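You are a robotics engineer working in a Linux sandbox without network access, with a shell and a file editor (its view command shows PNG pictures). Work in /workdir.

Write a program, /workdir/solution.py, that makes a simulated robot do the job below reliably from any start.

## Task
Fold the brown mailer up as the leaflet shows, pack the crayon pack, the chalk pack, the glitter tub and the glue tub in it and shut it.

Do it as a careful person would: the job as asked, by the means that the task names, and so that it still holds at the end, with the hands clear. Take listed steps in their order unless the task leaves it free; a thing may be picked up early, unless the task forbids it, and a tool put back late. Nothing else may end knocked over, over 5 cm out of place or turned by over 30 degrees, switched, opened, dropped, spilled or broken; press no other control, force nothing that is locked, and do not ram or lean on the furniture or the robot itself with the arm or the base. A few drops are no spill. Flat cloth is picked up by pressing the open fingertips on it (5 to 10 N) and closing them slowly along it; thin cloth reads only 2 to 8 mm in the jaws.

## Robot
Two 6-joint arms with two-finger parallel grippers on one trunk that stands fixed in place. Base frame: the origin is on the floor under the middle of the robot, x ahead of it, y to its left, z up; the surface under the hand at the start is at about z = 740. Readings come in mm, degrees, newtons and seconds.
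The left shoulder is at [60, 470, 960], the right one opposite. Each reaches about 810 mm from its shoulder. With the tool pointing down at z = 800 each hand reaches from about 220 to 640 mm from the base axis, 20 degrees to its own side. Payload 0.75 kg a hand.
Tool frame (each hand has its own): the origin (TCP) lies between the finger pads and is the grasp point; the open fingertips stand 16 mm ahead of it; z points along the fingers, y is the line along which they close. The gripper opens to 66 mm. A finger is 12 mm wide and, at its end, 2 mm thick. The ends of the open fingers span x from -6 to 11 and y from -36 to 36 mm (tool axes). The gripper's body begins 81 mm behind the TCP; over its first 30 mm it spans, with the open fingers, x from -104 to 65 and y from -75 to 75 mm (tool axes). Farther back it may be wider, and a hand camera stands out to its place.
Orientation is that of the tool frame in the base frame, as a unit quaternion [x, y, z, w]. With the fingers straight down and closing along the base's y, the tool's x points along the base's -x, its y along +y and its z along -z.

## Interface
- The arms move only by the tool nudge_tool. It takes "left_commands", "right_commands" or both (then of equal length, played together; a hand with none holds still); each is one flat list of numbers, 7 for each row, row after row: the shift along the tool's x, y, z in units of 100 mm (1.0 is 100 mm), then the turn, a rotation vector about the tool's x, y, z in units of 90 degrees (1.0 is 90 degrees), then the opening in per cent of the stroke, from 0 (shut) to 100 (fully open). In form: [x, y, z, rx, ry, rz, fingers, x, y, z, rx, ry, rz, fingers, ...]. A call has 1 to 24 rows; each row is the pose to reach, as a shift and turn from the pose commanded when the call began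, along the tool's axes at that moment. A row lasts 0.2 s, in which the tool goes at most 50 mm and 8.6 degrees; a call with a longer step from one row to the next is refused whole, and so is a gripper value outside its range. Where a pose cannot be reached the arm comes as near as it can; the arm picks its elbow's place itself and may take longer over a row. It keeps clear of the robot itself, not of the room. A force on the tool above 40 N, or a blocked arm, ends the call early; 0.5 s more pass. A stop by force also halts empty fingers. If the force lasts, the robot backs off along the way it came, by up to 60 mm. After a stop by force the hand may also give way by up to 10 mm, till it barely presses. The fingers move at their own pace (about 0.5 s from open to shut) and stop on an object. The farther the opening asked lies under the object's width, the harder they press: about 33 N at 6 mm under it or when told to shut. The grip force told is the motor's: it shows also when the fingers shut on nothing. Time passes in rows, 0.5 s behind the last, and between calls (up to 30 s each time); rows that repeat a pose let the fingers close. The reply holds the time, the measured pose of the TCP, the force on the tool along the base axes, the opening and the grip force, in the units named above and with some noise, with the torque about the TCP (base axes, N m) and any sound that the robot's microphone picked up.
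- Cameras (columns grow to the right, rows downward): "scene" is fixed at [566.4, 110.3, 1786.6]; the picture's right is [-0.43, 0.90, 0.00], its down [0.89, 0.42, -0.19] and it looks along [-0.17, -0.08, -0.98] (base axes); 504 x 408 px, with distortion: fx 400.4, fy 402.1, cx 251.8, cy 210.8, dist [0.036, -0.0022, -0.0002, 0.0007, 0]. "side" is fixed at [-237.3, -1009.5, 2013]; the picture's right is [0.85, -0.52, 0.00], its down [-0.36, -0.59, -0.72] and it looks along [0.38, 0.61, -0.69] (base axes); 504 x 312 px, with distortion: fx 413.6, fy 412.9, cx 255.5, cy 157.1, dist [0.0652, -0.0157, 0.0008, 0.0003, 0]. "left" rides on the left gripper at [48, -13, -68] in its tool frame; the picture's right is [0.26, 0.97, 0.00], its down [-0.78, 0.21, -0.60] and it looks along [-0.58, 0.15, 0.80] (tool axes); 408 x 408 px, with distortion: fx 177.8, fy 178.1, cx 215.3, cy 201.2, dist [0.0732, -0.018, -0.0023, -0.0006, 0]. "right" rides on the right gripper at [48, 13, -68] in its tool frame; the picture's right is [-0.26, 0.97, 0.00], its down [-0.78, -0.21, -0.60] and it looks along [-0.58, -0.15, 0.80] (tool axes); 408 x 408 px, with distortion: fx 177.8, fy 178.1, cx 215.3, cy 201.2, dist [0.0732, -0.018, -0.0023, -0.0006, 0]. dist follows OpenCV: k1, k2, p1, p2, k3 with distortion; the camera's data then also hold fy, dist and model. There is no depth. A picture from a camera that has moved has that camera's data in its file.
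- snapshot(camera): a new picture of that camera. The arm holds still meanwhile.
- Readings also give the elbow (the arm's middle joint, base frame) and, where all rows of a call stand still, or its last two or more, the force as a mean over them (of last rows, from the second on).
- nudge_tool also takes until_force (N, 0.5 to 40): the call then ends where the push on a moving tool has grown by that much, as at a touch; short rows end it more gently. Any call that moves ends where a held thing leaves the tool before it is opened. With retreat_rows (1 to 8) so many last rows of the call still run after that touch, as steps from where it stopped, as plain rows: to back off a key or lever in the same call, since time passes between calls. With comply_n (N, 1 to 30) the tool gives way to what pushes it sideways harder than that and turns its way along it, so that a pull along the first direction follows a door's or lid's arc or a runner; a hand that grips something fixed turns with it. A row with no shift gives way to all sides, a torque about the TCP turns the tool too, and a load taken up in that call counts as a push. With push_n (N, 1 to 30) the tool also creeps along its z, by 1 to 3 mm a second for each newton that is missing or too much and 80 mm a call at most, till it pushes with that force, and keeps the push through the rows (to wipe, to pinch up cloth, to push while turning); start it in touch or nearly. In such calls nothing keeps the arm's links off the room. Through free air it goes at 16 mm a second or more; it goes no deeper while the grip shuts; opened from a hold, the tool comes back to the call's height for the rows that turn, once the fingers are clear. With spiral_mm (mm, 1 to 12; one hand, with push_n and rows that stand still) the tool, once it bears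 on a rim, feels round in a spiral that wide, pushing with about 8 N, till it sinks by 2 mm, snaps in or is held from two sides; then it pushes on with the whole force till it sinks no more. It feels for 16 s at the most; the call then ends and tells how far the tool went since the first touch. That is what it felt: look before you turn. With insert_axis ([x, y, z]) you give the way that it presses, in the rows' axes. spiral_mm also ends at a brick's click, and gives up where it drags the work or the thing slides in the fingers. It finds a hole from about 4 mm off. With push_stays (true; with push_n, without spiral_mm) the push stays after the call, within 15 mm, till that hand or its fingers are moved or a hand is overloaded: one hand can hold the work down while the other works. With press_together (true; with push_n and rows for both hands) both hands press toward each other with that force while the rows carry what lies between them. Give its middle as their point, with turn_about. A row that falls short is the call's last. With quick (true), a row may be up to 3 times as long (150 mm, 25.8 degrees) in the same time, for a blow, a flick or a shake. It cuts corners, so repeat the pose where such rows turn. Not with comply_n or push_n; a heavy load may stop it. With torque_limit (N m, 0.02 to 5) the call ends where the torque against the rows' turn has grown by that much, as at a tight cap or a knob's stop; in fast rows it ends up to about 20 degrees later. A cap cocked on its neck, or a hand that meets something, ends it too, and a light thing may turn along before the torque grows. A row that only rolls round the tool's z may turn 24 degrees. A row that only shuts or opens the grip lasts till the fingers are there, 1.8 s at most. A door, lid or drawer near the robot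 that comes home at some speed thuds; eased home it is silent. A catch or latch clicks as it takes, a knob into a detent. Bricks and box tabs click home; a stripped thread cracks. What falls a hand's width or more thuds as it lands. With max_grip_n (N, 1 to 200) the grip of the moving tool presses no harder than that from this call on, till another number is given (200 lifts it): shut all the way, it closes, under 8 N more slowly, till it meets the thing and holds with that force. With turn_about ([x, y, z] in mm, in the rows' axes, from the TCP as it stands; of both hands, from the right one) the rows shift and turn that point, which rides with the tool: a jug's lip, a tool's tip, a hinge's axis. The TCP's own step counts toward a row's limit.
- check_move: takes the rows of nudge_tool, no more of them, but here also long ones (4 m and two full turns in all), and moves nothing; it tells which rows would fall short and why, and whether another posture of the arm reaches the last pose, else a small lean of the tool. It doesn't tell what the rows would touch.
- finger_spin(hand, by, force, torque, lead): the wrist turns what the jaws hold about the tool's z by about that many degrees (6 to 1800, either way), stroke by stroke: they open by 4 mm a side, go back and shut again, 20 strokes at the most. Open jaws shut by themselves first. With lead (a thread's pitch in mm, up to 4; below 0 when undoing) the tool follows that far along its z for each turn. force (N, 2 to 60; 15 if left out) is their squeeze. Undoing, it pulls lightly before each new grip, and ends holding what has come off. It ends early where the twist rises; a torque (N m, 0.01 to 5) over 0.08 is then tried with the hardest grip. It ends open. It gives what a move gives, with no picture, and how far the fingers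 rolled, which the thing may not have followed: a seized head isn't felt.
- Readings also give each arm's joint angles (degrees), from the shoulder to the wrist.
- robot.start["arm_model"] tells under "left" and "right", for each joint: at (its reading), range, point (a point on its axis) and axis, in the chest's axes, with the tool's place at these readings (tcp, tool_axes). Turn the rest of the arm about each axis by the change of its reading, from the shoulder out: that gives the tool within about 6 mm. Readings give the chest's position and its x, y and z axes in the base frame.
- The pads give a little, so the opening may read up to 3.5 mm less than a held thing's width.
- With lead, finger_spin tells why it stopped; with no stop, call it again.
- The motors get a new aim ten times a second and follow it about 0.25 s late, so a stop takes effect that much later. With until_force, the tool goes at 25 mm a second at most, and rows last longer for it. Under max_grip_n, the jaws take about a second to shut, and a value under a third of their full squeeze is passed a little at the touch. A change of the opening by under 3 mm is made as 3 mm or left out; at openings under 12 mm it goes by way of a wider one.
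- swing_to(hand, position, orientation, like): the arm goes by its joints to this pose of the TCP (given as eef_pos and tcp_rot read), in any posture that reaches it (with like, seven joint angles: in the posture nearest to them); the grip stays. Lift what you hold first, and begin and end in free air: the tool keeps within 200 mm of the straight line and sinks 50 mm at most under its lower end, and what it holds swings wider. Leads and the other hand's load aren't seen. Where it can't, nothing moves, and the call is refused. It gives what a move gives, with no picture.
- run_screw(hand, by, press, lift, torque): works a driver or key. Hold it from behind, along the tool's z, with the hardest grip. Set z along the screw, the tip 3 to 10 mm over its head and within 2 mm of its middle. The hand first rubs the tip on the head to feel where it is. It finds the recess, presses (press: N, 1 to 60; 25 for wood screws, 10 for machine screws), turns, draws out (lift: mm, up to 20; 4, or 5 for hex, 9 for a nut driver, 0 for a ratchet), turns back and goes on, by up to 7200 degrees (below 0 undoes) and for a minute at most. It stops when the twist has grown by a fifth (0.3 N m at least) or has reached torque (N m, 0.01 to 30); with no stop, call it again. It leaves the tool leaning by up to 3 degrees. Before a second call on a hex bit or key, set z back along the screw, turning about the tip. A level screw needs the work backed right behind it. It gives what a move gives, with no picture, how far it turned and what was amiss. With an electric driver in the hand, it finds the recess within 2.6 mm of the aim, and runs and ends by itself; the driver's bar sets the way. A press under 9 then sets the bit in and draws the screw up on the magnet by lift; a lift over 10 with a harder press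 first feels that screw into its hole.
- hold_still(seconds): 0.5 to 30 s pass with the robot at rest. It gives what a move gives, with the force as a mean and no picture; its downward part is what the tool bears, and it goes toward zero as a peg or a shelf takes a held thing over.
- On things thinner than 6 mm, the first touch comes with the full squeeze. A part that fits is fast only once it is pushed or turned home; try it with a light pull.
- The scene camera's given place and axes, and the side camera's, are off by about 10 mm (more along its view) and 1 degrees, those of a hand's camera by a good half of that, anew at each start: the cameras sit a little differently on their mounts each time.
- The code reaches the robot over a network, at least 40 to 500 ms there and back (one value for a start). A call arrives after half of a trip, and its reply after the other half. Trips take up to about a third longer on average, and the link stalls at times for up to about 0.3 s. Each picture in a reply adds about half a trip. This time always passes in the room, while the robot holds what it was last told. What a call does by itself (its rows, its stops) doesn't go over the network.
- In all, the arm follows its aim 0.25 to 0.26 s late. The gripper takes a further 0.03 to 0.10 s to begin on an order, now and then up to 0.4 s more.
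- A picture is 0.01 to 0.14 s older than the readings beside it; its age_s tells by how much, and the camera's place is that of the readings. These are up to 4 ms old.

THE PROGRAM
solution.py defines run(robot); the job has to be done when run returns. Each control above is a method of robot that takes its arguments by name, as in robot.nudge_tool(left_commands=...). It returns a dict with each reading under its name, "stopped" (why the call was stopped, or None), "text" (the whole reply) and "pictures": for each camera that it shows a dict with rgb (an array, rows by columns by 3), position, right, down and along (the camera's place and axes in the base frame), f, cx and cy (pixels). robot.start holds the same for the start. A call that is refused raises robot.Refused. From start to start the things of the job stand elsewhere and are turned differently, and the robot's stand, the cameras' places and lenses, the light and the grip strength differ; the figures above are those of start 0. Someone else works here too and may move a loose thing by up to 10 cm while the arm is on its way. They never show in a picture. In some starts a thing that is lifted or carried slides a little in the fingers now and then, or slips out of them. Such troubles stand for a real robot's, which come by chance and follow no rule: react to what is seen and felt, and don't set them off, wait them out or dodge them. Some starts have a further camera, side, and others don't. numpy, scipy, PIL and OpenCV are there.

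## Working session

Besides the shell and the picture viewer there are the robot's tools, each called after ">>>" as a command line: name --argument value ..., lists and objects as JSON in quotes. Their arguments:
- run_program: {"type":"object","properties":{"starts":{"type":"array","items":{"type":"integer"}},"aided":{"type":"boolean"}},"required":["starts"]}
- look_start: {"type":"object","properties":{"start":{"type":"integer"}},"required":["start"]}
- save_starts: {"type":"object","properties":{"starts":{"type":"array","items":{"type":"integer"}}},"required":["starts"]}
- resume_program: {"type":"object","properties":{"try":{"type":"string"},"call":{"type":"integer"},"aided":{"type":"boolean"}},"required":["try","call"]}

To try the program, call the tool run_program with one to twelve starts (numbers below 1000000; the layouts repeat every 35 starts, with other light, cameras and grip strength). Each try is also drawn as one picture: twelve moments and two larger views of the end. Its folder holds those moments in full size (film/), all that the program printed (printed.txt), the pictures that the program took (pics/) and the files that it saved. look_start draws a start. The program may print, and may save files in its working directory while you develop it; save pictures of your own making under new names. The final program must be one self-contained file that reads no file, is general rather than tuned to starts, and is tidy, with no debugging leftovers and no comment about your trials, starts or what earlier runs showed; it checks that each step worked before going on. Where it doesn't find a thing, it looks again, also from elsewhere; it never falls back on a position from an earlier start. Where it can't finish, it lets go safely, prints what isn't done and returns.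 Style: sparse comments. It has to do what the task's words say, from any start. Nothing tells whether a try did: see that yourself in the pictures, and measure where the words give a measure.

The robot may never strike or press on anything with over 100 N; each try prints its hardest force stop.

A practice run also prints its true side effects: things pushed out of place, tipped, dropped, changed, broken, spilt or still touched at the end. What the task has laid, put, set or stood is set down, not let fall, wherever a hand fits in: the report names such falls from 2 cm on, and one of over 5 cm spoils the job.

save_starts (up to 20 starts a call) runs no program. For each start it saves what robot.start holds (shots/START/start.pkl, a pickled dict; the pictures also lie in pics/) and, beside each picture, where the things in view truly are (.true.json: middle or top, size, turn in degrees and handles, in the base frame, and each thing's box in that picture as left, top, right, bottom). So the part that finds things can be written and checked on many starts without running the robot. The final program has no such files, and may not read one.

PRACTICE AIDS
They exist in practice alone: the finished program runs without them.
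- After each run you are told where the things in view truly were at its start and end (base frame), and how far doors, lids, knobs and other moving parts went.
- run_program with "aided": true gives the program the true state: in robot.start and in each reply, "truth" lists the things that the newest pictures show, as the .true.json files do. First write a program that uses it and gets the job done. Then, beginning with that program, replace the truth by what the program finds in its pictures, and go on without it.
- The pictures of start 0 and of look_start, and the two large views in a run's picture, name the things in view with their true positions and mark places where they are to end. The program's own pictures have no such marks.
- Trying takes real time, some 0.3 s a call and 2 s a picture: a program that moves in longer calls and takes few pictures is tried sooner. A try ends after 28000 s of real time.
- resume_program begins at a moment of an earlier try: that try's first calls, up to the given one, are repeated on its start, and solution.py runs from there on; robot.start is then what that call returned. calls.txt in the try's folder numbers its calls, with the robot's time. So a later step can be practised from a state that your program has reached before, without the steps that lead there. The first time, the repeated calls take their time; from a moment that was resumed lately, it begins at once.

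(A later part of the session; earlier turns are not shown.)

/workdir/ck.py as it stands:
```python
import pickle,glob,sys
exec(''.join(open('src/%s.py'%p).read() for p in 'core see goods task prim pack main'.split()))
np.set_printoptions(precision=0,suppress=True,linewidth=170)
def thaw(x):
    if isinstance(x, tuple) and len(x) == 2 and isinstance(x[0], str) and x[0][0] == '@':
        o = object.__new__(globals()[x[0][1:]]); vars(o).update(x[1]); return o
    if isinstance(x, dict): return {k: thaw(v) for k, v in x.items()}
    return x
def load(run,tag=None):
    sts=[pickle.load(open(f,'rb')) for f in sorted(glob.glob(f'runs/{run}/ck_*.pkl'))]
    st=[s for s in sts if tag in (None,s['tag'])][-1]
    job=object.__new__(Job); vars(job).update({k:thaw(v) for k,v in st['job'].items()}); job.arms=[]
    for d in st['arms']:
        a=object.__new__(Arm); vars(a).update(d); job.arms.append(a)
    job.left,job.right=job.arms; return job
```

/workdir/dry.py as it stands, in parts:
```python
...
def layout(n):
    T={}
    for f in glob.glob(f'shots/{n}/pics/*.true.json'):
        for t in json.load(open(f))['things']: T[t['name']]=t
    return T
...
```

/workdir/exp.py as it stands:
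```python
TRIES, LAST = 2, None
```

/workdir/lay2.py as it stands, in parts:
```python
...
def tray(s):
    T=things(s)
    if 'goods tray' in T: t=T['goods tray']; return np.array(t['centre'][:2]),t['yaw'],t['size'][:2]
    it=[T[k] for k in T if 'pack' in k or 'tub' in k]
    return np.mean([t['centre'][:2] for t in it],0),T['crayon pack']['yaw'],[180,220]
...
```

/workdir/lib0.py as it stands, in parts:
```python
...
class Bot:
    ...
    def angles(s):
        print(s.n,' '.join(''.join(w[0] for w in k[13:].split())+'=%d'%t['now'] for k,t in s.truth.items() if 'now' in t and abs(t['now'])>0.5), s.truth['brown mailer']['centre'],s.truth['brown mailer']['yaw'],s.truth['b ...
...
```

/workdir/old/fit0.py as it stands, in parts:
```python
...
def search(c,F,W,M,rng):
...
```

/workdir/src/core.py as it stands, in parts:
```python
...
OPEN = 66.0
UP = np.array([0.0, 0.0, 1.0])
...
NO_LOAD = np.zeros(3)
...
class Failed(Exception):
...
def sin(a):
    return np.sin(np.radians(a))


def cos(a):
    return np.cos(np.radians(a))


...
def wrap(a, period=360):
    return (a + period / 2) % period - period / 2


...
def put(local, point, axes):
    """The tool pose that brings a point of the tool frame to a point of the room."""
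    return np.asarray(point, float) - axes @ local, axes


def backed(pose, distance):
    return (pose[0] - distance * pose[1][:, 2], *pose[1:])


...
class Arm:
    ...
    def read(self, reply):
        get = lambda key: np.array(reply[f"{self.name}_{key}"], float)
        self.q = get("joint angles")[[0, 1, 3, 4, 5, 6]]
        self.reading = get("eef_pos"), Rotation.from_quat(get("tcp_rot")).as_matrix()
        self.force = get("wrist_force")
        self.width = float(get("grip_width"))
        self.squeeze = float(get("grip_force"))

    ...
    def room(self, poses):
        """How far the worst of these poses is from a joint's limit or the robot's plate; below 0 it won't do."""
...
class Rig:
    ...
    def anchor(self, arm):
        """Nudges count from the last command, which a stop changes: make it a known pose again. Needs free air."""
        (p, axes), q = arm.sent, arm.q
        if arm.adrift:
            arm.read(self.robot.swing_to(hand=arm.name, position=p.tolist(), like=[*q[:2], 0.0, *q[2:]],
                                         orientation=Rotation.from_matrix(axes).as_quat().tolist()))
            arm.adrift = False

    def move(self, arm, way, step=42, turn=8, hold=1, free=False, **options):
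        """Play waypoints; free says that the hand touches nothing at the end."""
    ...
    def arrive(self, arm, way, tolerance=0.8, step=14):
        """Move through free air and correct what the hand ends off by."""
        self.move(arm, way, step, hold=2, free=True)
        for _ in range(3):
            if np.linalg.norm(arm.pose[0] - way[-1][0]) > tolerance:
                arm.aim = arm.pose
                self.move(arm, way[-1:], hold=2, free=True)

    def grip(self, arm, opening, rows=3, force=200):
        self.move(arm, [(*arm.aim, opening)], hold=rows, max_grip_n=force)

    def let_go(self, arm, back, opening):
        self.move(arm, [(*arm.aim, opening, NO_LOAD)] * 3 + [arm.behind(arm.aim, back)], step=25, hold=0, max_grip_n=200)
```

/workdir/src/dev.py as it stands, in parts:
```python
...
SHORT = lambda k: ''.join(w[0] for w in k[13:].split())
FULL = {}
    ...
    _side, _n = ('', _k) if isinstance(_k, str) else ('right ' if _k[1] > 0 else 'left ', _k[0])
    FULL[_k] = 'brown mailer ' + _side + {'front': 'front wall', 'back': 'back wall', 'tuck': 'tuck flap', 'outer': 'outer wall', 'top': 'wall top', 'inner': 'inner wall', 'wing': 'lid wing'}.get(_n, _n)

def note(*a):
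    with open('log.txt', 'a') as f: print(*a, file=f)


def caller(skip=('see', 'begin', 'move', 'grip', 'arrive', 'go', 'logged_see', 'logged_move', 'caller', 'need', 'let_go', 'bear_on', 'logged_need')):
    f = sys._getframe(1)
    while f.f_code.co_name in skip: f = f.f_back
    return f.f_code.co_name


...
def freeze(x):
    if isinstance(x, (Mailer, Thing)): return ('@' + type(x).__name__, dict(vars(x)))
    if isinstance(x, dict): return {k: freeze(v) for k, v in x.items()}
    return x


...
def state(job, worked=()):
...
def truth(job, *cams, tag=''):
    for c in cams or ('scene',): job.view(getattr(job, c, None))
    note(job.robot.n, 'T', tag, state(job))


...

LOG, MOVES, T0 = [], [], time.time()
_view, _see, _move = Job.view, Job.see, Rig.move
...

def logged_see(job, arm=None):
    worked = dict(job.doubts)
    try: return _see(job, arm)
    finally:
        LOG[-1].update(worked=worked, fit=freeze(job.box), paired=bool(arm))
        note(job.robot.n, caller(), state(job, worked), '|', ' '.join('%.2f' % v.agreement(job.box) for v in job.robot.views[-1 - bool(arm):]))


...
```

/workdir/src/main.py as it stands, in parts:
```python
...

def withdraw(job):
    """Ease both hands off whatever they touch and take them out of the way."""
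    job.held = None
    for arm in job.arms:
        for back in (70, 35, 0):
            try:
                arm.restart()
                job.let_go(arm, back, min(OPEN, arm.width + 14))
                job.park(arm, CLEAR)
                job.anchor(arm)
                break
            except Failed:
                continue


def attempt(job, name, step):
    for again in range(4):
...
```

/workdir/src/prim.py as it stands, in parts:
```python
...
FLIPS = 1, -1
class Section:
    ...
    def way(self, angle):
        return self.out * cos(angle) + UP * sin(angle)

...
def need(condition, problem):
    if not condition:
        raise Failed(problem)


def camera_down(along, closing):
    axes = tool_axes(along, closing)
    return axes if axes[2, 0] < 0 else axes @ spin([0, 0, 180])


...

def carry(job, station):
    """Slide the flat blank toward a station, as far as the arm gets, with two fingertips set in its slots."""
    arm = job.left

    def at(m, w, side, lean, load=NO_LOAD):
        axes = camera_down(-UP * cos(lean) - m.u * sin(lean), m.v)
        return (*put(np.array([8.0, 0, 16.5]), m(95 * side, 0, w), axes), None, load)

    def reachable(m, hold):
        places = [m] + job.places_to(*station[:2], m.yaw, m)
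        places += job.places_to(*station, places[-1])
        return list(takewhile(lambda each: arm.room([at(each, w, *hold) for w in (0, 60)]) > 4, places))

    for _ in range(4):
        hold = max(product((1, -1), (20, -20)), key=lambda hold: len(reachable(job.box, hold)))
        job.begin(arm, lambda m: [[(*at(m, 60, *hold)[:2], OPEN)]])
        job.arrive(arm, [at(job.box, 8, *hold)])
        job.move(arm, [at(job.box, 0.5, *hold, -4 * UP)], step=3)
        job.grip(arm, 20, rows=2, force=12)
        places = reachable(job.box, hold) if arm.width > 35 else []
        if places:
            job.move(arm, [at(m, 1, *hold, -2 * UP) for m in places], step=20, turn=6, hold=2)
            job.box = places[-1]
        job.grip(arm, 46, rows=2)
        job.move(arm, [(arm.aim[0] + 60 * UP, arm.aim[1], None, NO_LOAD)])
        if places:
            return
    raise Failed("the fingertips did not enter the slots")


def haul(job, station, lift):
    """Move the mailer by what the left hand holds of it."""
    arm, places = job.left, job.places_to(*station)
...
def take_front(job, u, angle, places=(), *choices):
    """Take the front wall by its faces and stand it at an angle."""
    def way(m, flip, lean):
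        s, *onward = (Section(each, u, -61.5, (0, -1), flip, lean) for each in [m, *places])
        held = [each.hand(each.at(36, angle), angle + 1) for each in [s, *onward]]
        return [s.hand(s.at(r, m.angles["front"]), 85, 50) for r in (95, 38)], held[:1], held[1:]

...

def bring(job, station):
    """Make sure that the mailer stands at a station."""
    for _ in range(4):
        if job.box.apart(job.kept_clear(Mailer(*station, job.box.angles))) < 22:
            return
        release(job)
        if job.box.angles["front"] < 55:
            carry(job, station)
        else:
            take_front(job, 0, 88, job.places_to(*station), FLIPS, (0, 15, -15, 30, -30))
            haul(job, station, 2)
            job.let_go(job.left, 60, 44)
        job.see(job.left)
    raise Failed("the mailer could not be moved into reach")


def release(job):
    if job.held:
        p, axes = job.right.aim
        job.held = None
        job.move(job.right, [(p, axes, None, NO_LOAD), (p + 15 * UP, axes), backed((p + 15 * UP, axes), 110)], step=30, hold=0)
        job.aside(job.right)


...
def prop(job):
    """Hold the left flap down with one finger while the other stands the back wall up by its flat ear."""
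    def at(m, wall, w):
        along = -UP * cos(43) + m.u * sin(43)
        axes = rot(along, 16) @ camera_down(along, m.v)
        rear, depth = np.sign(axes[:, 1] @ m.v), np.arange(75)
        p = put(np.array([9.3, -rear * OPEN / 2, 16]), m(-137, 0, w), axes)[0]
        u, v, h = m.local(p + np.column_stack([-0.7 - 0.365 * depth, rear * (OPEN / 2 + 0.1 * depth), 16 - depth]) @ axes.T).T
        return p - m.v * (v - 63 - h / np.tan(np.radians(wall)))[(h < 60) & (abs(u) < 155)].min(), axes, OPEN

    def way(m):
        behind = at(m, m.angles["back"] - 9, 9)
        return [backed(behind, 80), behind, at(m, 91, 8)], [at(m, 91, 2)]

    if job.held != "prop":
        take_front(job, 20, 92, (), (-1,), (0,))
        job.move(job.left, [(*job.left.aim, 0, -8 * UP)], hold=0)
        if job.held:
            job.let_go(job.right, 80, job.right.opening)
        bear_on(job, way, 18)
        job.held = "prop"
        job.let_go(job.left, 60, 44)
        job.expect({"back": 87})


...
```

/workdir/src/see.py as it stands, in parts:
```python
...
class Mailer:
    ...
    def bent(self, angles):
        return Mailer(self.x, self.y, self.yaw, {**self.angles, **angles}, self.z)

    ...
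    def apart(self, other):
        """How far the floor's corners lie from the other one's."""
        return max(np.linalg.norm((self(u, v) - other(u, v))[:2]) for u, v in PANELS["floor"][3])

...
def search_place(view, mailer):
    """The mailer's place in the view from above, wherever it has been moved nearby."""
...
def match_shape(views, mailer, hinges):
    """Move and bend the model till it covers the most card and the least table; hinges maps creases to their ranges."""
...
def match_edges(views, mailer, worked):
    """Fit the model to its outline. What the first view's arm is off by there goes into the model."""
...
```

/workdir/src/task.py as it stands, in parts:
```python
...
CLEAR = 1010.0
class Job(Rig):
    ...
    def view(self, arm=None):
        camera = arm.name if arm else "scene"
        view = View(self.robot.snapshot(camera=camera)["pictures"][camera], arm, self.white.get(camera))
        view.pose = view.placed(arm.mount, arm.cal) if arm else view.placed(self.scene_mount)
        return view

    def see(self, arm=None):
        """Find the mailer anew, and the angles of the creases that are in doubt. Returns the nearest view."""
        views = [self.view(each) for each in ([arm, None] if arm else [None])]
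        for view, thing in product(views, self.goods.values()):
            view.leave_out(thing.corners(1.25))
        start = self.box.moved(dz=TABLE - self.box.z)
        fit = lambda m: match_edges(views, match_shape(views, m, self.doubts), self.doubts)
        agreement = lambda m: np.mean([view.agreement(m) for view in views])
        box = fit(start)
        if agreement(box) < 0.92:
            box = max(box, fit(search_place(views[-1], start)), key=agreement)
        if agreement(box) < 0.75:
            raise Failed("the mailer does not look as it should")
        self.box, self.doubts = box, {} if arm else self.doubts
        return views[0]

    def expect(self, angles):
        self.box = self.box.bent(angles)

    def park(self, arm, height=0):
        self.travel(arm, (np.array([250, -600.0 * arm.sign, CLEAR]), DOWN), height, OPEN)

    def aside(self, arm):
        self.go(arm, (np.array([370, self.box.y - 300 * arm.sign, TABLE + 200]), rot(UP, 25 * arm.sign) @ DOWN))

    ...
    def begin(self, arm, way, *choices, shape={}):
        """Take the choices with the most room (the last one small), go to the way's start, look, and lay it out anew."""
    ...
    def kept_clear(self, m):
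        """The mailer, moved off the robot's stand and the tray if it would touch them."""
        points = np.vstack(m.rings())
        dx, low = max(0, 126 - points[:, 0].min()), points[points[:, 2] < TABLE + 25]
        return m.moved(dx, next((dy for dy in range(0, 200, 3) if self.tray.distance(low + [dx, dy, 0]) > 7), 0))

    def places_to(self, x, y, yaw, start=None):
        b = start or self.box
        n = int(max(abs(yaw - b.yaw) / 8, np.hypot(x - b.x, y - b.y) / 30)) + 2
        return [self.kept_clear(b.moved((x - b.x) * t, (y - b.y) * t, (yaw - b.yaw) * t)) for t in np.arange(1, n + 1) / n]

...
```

```bash
cd /workdir && cat > tmp/t.py <<'E'
exec(open('ck.py').read())
import json
def layout(n):
    T={}
    for f in glob.glob(f'shots/{n}/pics/*.true.json'):
        for t in json.load(open(f))['things']: T[t['name']]=t
    return T
job=load('090_start5'); arm=job.left; job.tray=job.tray.at(450,-400,740,0)
def at(m, w, side, lean):
    axes = camera_down(-UP * cos(lean) - m.u * sin(lean), m.v)
    return put(np.array([8.0, 0, 16.5]), m(95 * side, 0, w), axes)
L=[layout(n)['brown mailer'] for n in range(35)]
print(sorted((round(m['yaw']),round(m['centre'][0]),round(m['centre'][1])) for m in L))
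# map of room for each hold over x and yaw at y
for y in (220,299):
  for hold in ((1,-20),(1,-26),(-1,20),(-1,-20),(1,20)):
    print(y,hold)
    for x in (300,330,362,390):
        print('  ',x,[round(arm.room([at(job.kept_clear(Mailer(x,y,yaw)),w,*hold) for w in (0,60)])) for yaw in range(-127,-10,10)])
E
python3 tmp/t.py | sed 's/array//g'
```

```text
[(-126, 337, 275), (-123, 314, 208), (-122, 356, 166), (-120, 299, 178), (-119, 325, 285), (-114, 277, 274), (-112, 304, 197), (-111, 339, 220), (-110, 269, 27), (-110, 335, 274), (-105, 280, 172), (-103, 274, 266), (-101, 344, 191), (-99, 333, 185), (-96, 349, 378), (-91, 300, 162), (-89, 369, 146), (-88, 274, 177), (-85, 397, 229), (-83, 316, 326), (-81, 356, 182), (-80, 364, 224), (-79, 344, 161), (-74, 355, 142), (-73, 420, 266), (-72, 391, 211), (-70, 290, 219), (-67, 378, 123), (-66, 368, 163), (-65, 313, 92), (-64, 362, 224), (-62, 294, 220), (-60, 271, 293), (-60, 368, 217), (-60, 401, 285)]
220 (1, -20)
   300 [6, 3, 14, 17, 14, 12, 9, 8, 10, 12, 14, 16]
   330 [26, 26, 23, 20, 17, 15, 13, 11, 10, 12, 14, 16]
   362 [32, 29, 26, 24, 21, 18, 16, 15, 14, 13, 14, 16]
   390 [35, 33, 30, 27, 24, 22, 20, 18, 17, 16, 17, 18]
220 (1, -26)
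   300 [13, 8, 17, 16, 12, 7, 3, -1, -1, 2, 5, 8]
   330 [31, 27, 23, 19, 15, 10, 6, 3, 0, 2, 5, 8]
   362 [34, 31, 27, 22, 18, 14, 10, 6, 4, 3, 5, 8]
   390 [34, 33, 30, 26, 21, 17, 13, 10, 7, 6, 7, 10]
220 (-1, 20)
   300 [30, 32, 34, 27, 20, 13, 6, -1, -1, -1, -1, 7]
   330 [31, 34, 36, 31, 23, 16, 9, 2, -1, -1, -1, 7]
   362 [33, 36, 38, 35, 27, 20, 12, 5, -1, -1, -1, 7]
   390 [35, 35, 36, 36, 30, 22, 15, 7, -1, -1, -1, 6]
220 (-1, -20)
   300 [36, 30, 24, 19, 14, 7, -12, -20, -1, -1, -1, -10]
   330 [38, 33, 28, 22, 16, 11, 5, -1, -1, -1, -1, -10]
   362 [34, 37, 31, 25, 19, 13, 7, 2, -1, -1, -1, -10]
   390 [31, 34, 35, 28, 22, 16, 10, 4, -1, -1, -1, 4]
220 (1, 20)
   300 [-20, -19, -2, 20, 14, 9, 3, -1, -1, -1, -1, 5]
   330 [-5, 8, 26, 23, 17, 12, 6, 0, -1, -1, -1, 5]
   362 [22, 29, 26, 23, 20, 15, 9, 3, -1, -1, -1, 5]
   390 [31, 27, 24, 21, 17, 14, 11, 5, -1, -1, -1, 4]
299 (1, -20)
   300 [6, 3, 14, 15, 12, 9, 6, 4, 5, 6, 7, 8]
   330 [26, 24, 21, 18, 15, 12, 10, 7, 5, 6, 7, 8]
   362 [30, 27, 24, 22, 19, 16, 13, 11, 9, 8, 7, 8]
   390 [33, 30, 28, 25, 22, 19, 17, 14, 12, 11, 11, 11]
299 (1, -26)
   300 [13, 8, 17, 17, 13, 9, 5, 1, -1, -1, -1, 0]
   330 [30, 27, 23, 20, 16, 12, 8, 3, -1, -1, -1, 0]
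   362 [33, 30, 27, 23, 19, 15, 10, 6, 2, -1, -1, 0]
   390 [37, 33, 30, 26, 22, 17, 13, 9, 5, 2, 1, 2]
299 (-1, 20)
   300 [23, 24, 27, 28, 24, 18, 7, -1, 1, -1, -1, -1]
   330 [24, 26, 28, 30, 28, 21, 15, 8, 1, -1, -1, -1]
   362 [26, 28, 31, 33, 32, 25, 18, 11, 4, -1, -1, -1]
   390 [28, 30, 33, 35, 35, 28, 20, 13, 6, -1, -1, -1]
299 (-1, -20)
   300 [30, 32, 27, 22, 18, 7, -12, -20, -15, -7, -1, -10]
   330 [32, 35, 30, 25, 20, 15, 10, -1, -11, -7, -1, -10]
   362 [33, 38, 34, 28, 23, 17, 12, 7, 3, 1, -1, -10]
   390 [33, 36, 37, 31, 25, 20, 14, 8, 3, -1, -1, -1]
299 (1, 20)
   300 [-20, -19, -2, 20, 17, 12, 7, 3, -1, -1, -1, -1]
   330 [-5, 8, 26, 24, 20, 15, 10, 5, -1, -1, -1, -1]
   362 [22, 37, 33, 28, 23, 18, 13, 7, 2, -1, -1, -1]
   390 [37, 36, 33, 30, 26, 21, 15, 9, 4, -1, -1, -1]
```

```bash
cd /workdir; python3 - <<'E'
import json,glob
def layout(n):
    T={}
    for f in glob.glob(f'shots/{n}/pics/*.true.json'):
        for t in json.load(open(f))['things']: T[t['name']]=t
    return T
print({k for n in range(35) for k in layout(n) if 'mailer' not in k})
for n in range(35):
    T=layout(n); m=T['brown mailer']; l=[t for k,t in T.items() if 'leaf' in k]
    print(n,[round(x) for x in m['centre'][:2]],round(m['yaw']),[([round(x) for x in t['centre']],round(t['yaw']),t.get('size')) for t in l])
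E
```

```text
{'goods tray', 'glue tub', 'crayon pack', 'glitter tub', 'chalk pack'}
0 [378, 123] -67 []
1 [294, 220] -62 []
2 [355, 142] -74 []
3 [391, 211] -72 []
4 [337, 275] -126 []
5 [356, 182] -81 []
6 [333, 185] -99 []
7 [277, 274] -114 []
8 [274, 266] -103 []
9 [344, 161] -79 []
10 [368, 163] -66 []
11 [356, 166] -122 []
12 [314, 208] -123 []
13 [335, 274] -110 []
14 [325, 285] -119 []
15 [364, 224] -80 []
16 [397, 229] -85 []
17 [316, 326] -83 []
18 [313, 92] -65 []
19 [290, 219] -70 []
20 [344, 191] -101 []
21 [274, 177] -88 []
22 [280, 172] -105 []
23 [362, 224] -64 []
24 [271, 293] -60 []
25 [368, 217] -60 []
26 [401, 285] -60 []
27 [369, 146] -89 []
28 [299, 178] -120 []
29 [269, 27] -110 []
30 [339, 220] -111 []
31 [300, 162] -91 []
32 [420, 266] -73 []
33 [349, 378] -96 []
34 [304, 197] -112 []
```

```bash
cd /workdir && cat > ed.py <<'E'
def sub(path, old, new, count=1):
    s = open('/workdir/src/' + path).read()
    assert s.count(old) == count, (path, s.count(old), old[:60])
    open('/workdir/src/' + path, 'w').write(s.replace(old, new))
def swap(path, head, new):
    """replace the top-level or method definition starting with head"""
    s = open('/workdir/src/' + path).read(); import re
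    assert s.count(head) == 1, (path, s.count(head), head)
    a = s.index(head); ind = len(head) - len(head.lstrip(' '))
    m = re.search(r'\n\n+(?= {0,%d}\S)' % ind, s[a:])
    b = a + m.start() if m else len(s.rstrip('\n'))
    open('/workdir/src/' + path, 'w').write(s[:a] + new.strip('\n') + s[b:])
E
python3 - <<'E'
from ed import *
swap('prim.py','def carry(job', '''
def carry(job, station):
    """Slide the flat blank toward a station, as far as the arm gets, with two fingertips set in its slots."""
    arm = job.left

    def at(m, w, side, lean, down=0, ahead=0):
        axes = camera_down(-UP * cos(lean) - m.u * sin(lean), m.v)
        return (*put(np.array([8.0, 0, 16.5]), m(95 * side + ahead * np.sign(lean), 0, w), axes), None, -down * UP)

    def reachable(m, hold):
        x, y, yaw = station
        places, wide = [m], y - min(60, 2 * abs(yaw - m.yaw))
        for goal in ((x, wide, m.yaw), (x, wide, yaw), station):
            places += job.places_to(*goal, places[-1])
        return list(takewhile(lambda each: arm.room([at(each, w, *hold) for w in (0, 60)]) > 2, places))

    for ahead in (0, 2, -2, 0):
        hold = max(product((1, -1), (-20, 20)), key=lambda hold: len(reachable(job.box, hold)))
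        job.begin(arm, lambda m: [[(*at(m, 60, *hold)[:2], OPEN)]])
        job.arrive(arm, [at(job.box, 8, *hold, 0, ahead)])
        job.move(arm, [at(job.box, 0.5, *hold, 4, ahead)], step=3)
        job.move(arm, [(*at(job.box, 0.5, *hold, 0, ahead + 1.5)[:2], 20)] * 3 + [at(job.box, 1, *hold, 2, ahead)], hold=3, max_grip_n=12)
        places = reachable(job.box, hold) if 35 < arm.width < 42 else []
        if places:
            job.move(arm, [at(m, 1, *hold, 2) for m in places], step=20, turn=6, hold=2)
            job.box = places[-1]
        job.grip(arm, 46, rows=2)
        job.move(arm, [(arm.aim[0] + 60 * UP, arm.aim[1], None, NO_LOAD)])
        if places:
            return
    raise Failed("the fingertips did not enter the slots")
''')
swap('prim.py','def bring(job', '''
def bring(job, station):
    """Make sure that the mailer stands at a station."""
    there = lambda: job.box.apart(job.kept_clear(Mailer(*station, job.box.angles))) < 22
    for _ in range(5):
        if there():
            return
        release(job)
        if job.box.angles["front"] < 55:
            carry(job, station)
        else:
            take_front(job, 0, 88, job.places_to(*station), FLIPS, (0, 15, -15, 30, -30))
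            haul(job, station, 2)
            job.let_go(job.left, 60, 44)
        job.see(job.left)
    need(there(), "the mailer could not be moved into reach")
''')
sub('prim.py','''        job.move(job.left, [(*job.left.aim, 0, -8 * UP)], hold=0)
''','''        job.move(job.left, [(*job.left.aim, 0, -8 * UP)], hold=0)
        # As the front wall stands up, its ear lays a loose outer wall flat.
        front, loose = job.box.angles["front"], job.box.angles["outer", 1] < 70
        job.expect({"front": 92, **({("outer", 1): 0.1} if loose else {})})
''')
sub('prim.py','''        job.expect({"back": 87})
''','''        job.expect({"back": 87, **({"front": 80, ("outer", 1): 11} if loose else {"front": front})})
''')
sub('prim.py','front, loose = job.box.angles["front"], job.box.angles["outer", 1] < 70','loose = job.box.angles["outer", 1] < 70')
sub('prim.py','{"front": front}','{"front": 90}')
sub('task.py','''        fit = lambda m: match_edges(views, match_shape(views, m, self.doubts), self.doubts)
        agreement = lambda m: np.mean([view.agreement(m) for view in views])
        box = fit(start)
        if agreement(box) < 0.92:
            box = max(box, fit(search_place(views[-1], start)), key=agreement)
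''','''        loose = {name: (a - 35, a + 35) for name, a in start.angles.items() if a not in (0, 90)} | self.doubts
        fit = lambda m, hinges: match_edges(views, match_shape(views, m, hinges), hinges)
        agreement = lambda m: np.mean([view.agreement(m) for view in views])
        box = fit(start, self.doubts)
        if agreement(box) < 0.965:
            box = max(box, fit(start, loose), key=lambda m: agreement(m) + 0.015 * (m is box))
        if agreement(box) < 0.92:
            box = max(box, fit(search_place(views[-1], start), self.doubts), key=agreement)
''')
swap('main.py','def withdraw(job','''
def withdraw(job):
    """Ease both hands off whatever they touch and take them out of the way."""
    for arm in job.arms:
        for back in (70, 35, 0):
            try:
                if arm is job.right and job.held:
                    lift_off(job)
                else:
                    job.let_go(arm, back, min(OPEN, arm.width + 14))
                job.park(arm, CLEAR)
                job.anchor(arm)
                break
            except Failed:
                continue
''')
swap('prim.py','def release(job','''
def lift_off(job):
    (p, axes), job.held = job.right.aim, None
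    job.move(job.right, [(p, axes, None, NO_LOAD), (p + 15 * UP, axes), backed((p + 15 * UP, axes), 110)], step=30, hold=0)


def release(job):
    if job.held:
        lift_off(job)
        job.aside(job.right)
''')
swap('dev.py','def logged_see(job','''
def logged_see(job, arm=None, again=False):
    worked, before, spy = dict(job.doubts), job.box, job.robot
    try: return _see(job, arm)
    finally:
        LOG[-1].update(worked=worked, fit=freeze(job.box), paired=bool(arm))
        note(spy.n, caller(), state(job, worked), '|', ' '.join('%.2f' % v.agreement(job.box) for v in spy.views[-1 - bool(arm):]))
        if ORACLE and 'brown mailer' in spy.fresh and not again:
            t = spy.truth['brown mailer']; true = Mailer(*t['centre'][:2], job.box.yaw + wrap(t['yaw'] - job.box.yaw), job.box.angles)
            wrong = {k: spy.truth[f]['now'] + 0.01 for k, f in FULL.items() if f in spy.fresh and abs(spy.truth[f]['now'] - job.box.angles[k]) > 14}
            if wrong or true.apart(job.box) > 16:
                note('ORACLE', {SHORT(FULL[k]): '%.0f/%.0f' % (job.box.angles[k], a) for k, a in wrong.items()}, '%.0f' % true.apart(job.box))
                job.box = (before if true.apart(before) < 14 else true).bent({**job.box.angles, **wrong})
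                return logged_see(job, arm, True)
''')
sub('dev.py','LOG, MOVES, T0 =','ORACLE = False\nLOG, MOVES, T0 =')
E
echo 'TRIES, LAST, ORACLE = 2, None, True' > exp.py; ./mk.sh; python3 -c "import solution" && (timeout 300 python3 dry.py 5 12 > tmp/d0.txt 2>&1 &  timeout 300 python3 dry.py 4 29 > tmp/d1.txt 2>&1; wait); cat tmp/d0.txt tmp/d1.txt | cut -c1-260
```

```text
5 t 873 calls 317 looks 106 ['roll_side:-7'] [] crar(280 0 -90 t0) cra t10 char(280 0 -90 t0) cha t10 glir(280 0 -90 t0) gli t20 glur(280 0 -90 t0) glu t0
12 t 881 calls 322 looks 110 ['roll_side:-7'] [] crar(280 0 90 t0) cra t10 char(280 0 90 t0) cha t10 glir(280 0 -90 t0) gli t20 glur(280 0 -90 t0) glu t0
4 t 841 calls 303 looks 106 ['roll_side:-7'] [] crar(280 0 90 t0) cra t10 char(280 0 90 t0) cha t10 glir(280 0 -90 t0) gli t20 glu t20
29 t 882 calls 322 looks 110 ['roll_side:-7'] [] crar(280 0 90 t0) cra t10 char(280 0 90 t0) cha t10 glir(280 0 90 t0) gli t20 glur(280 0 90 t0) glu t0
```

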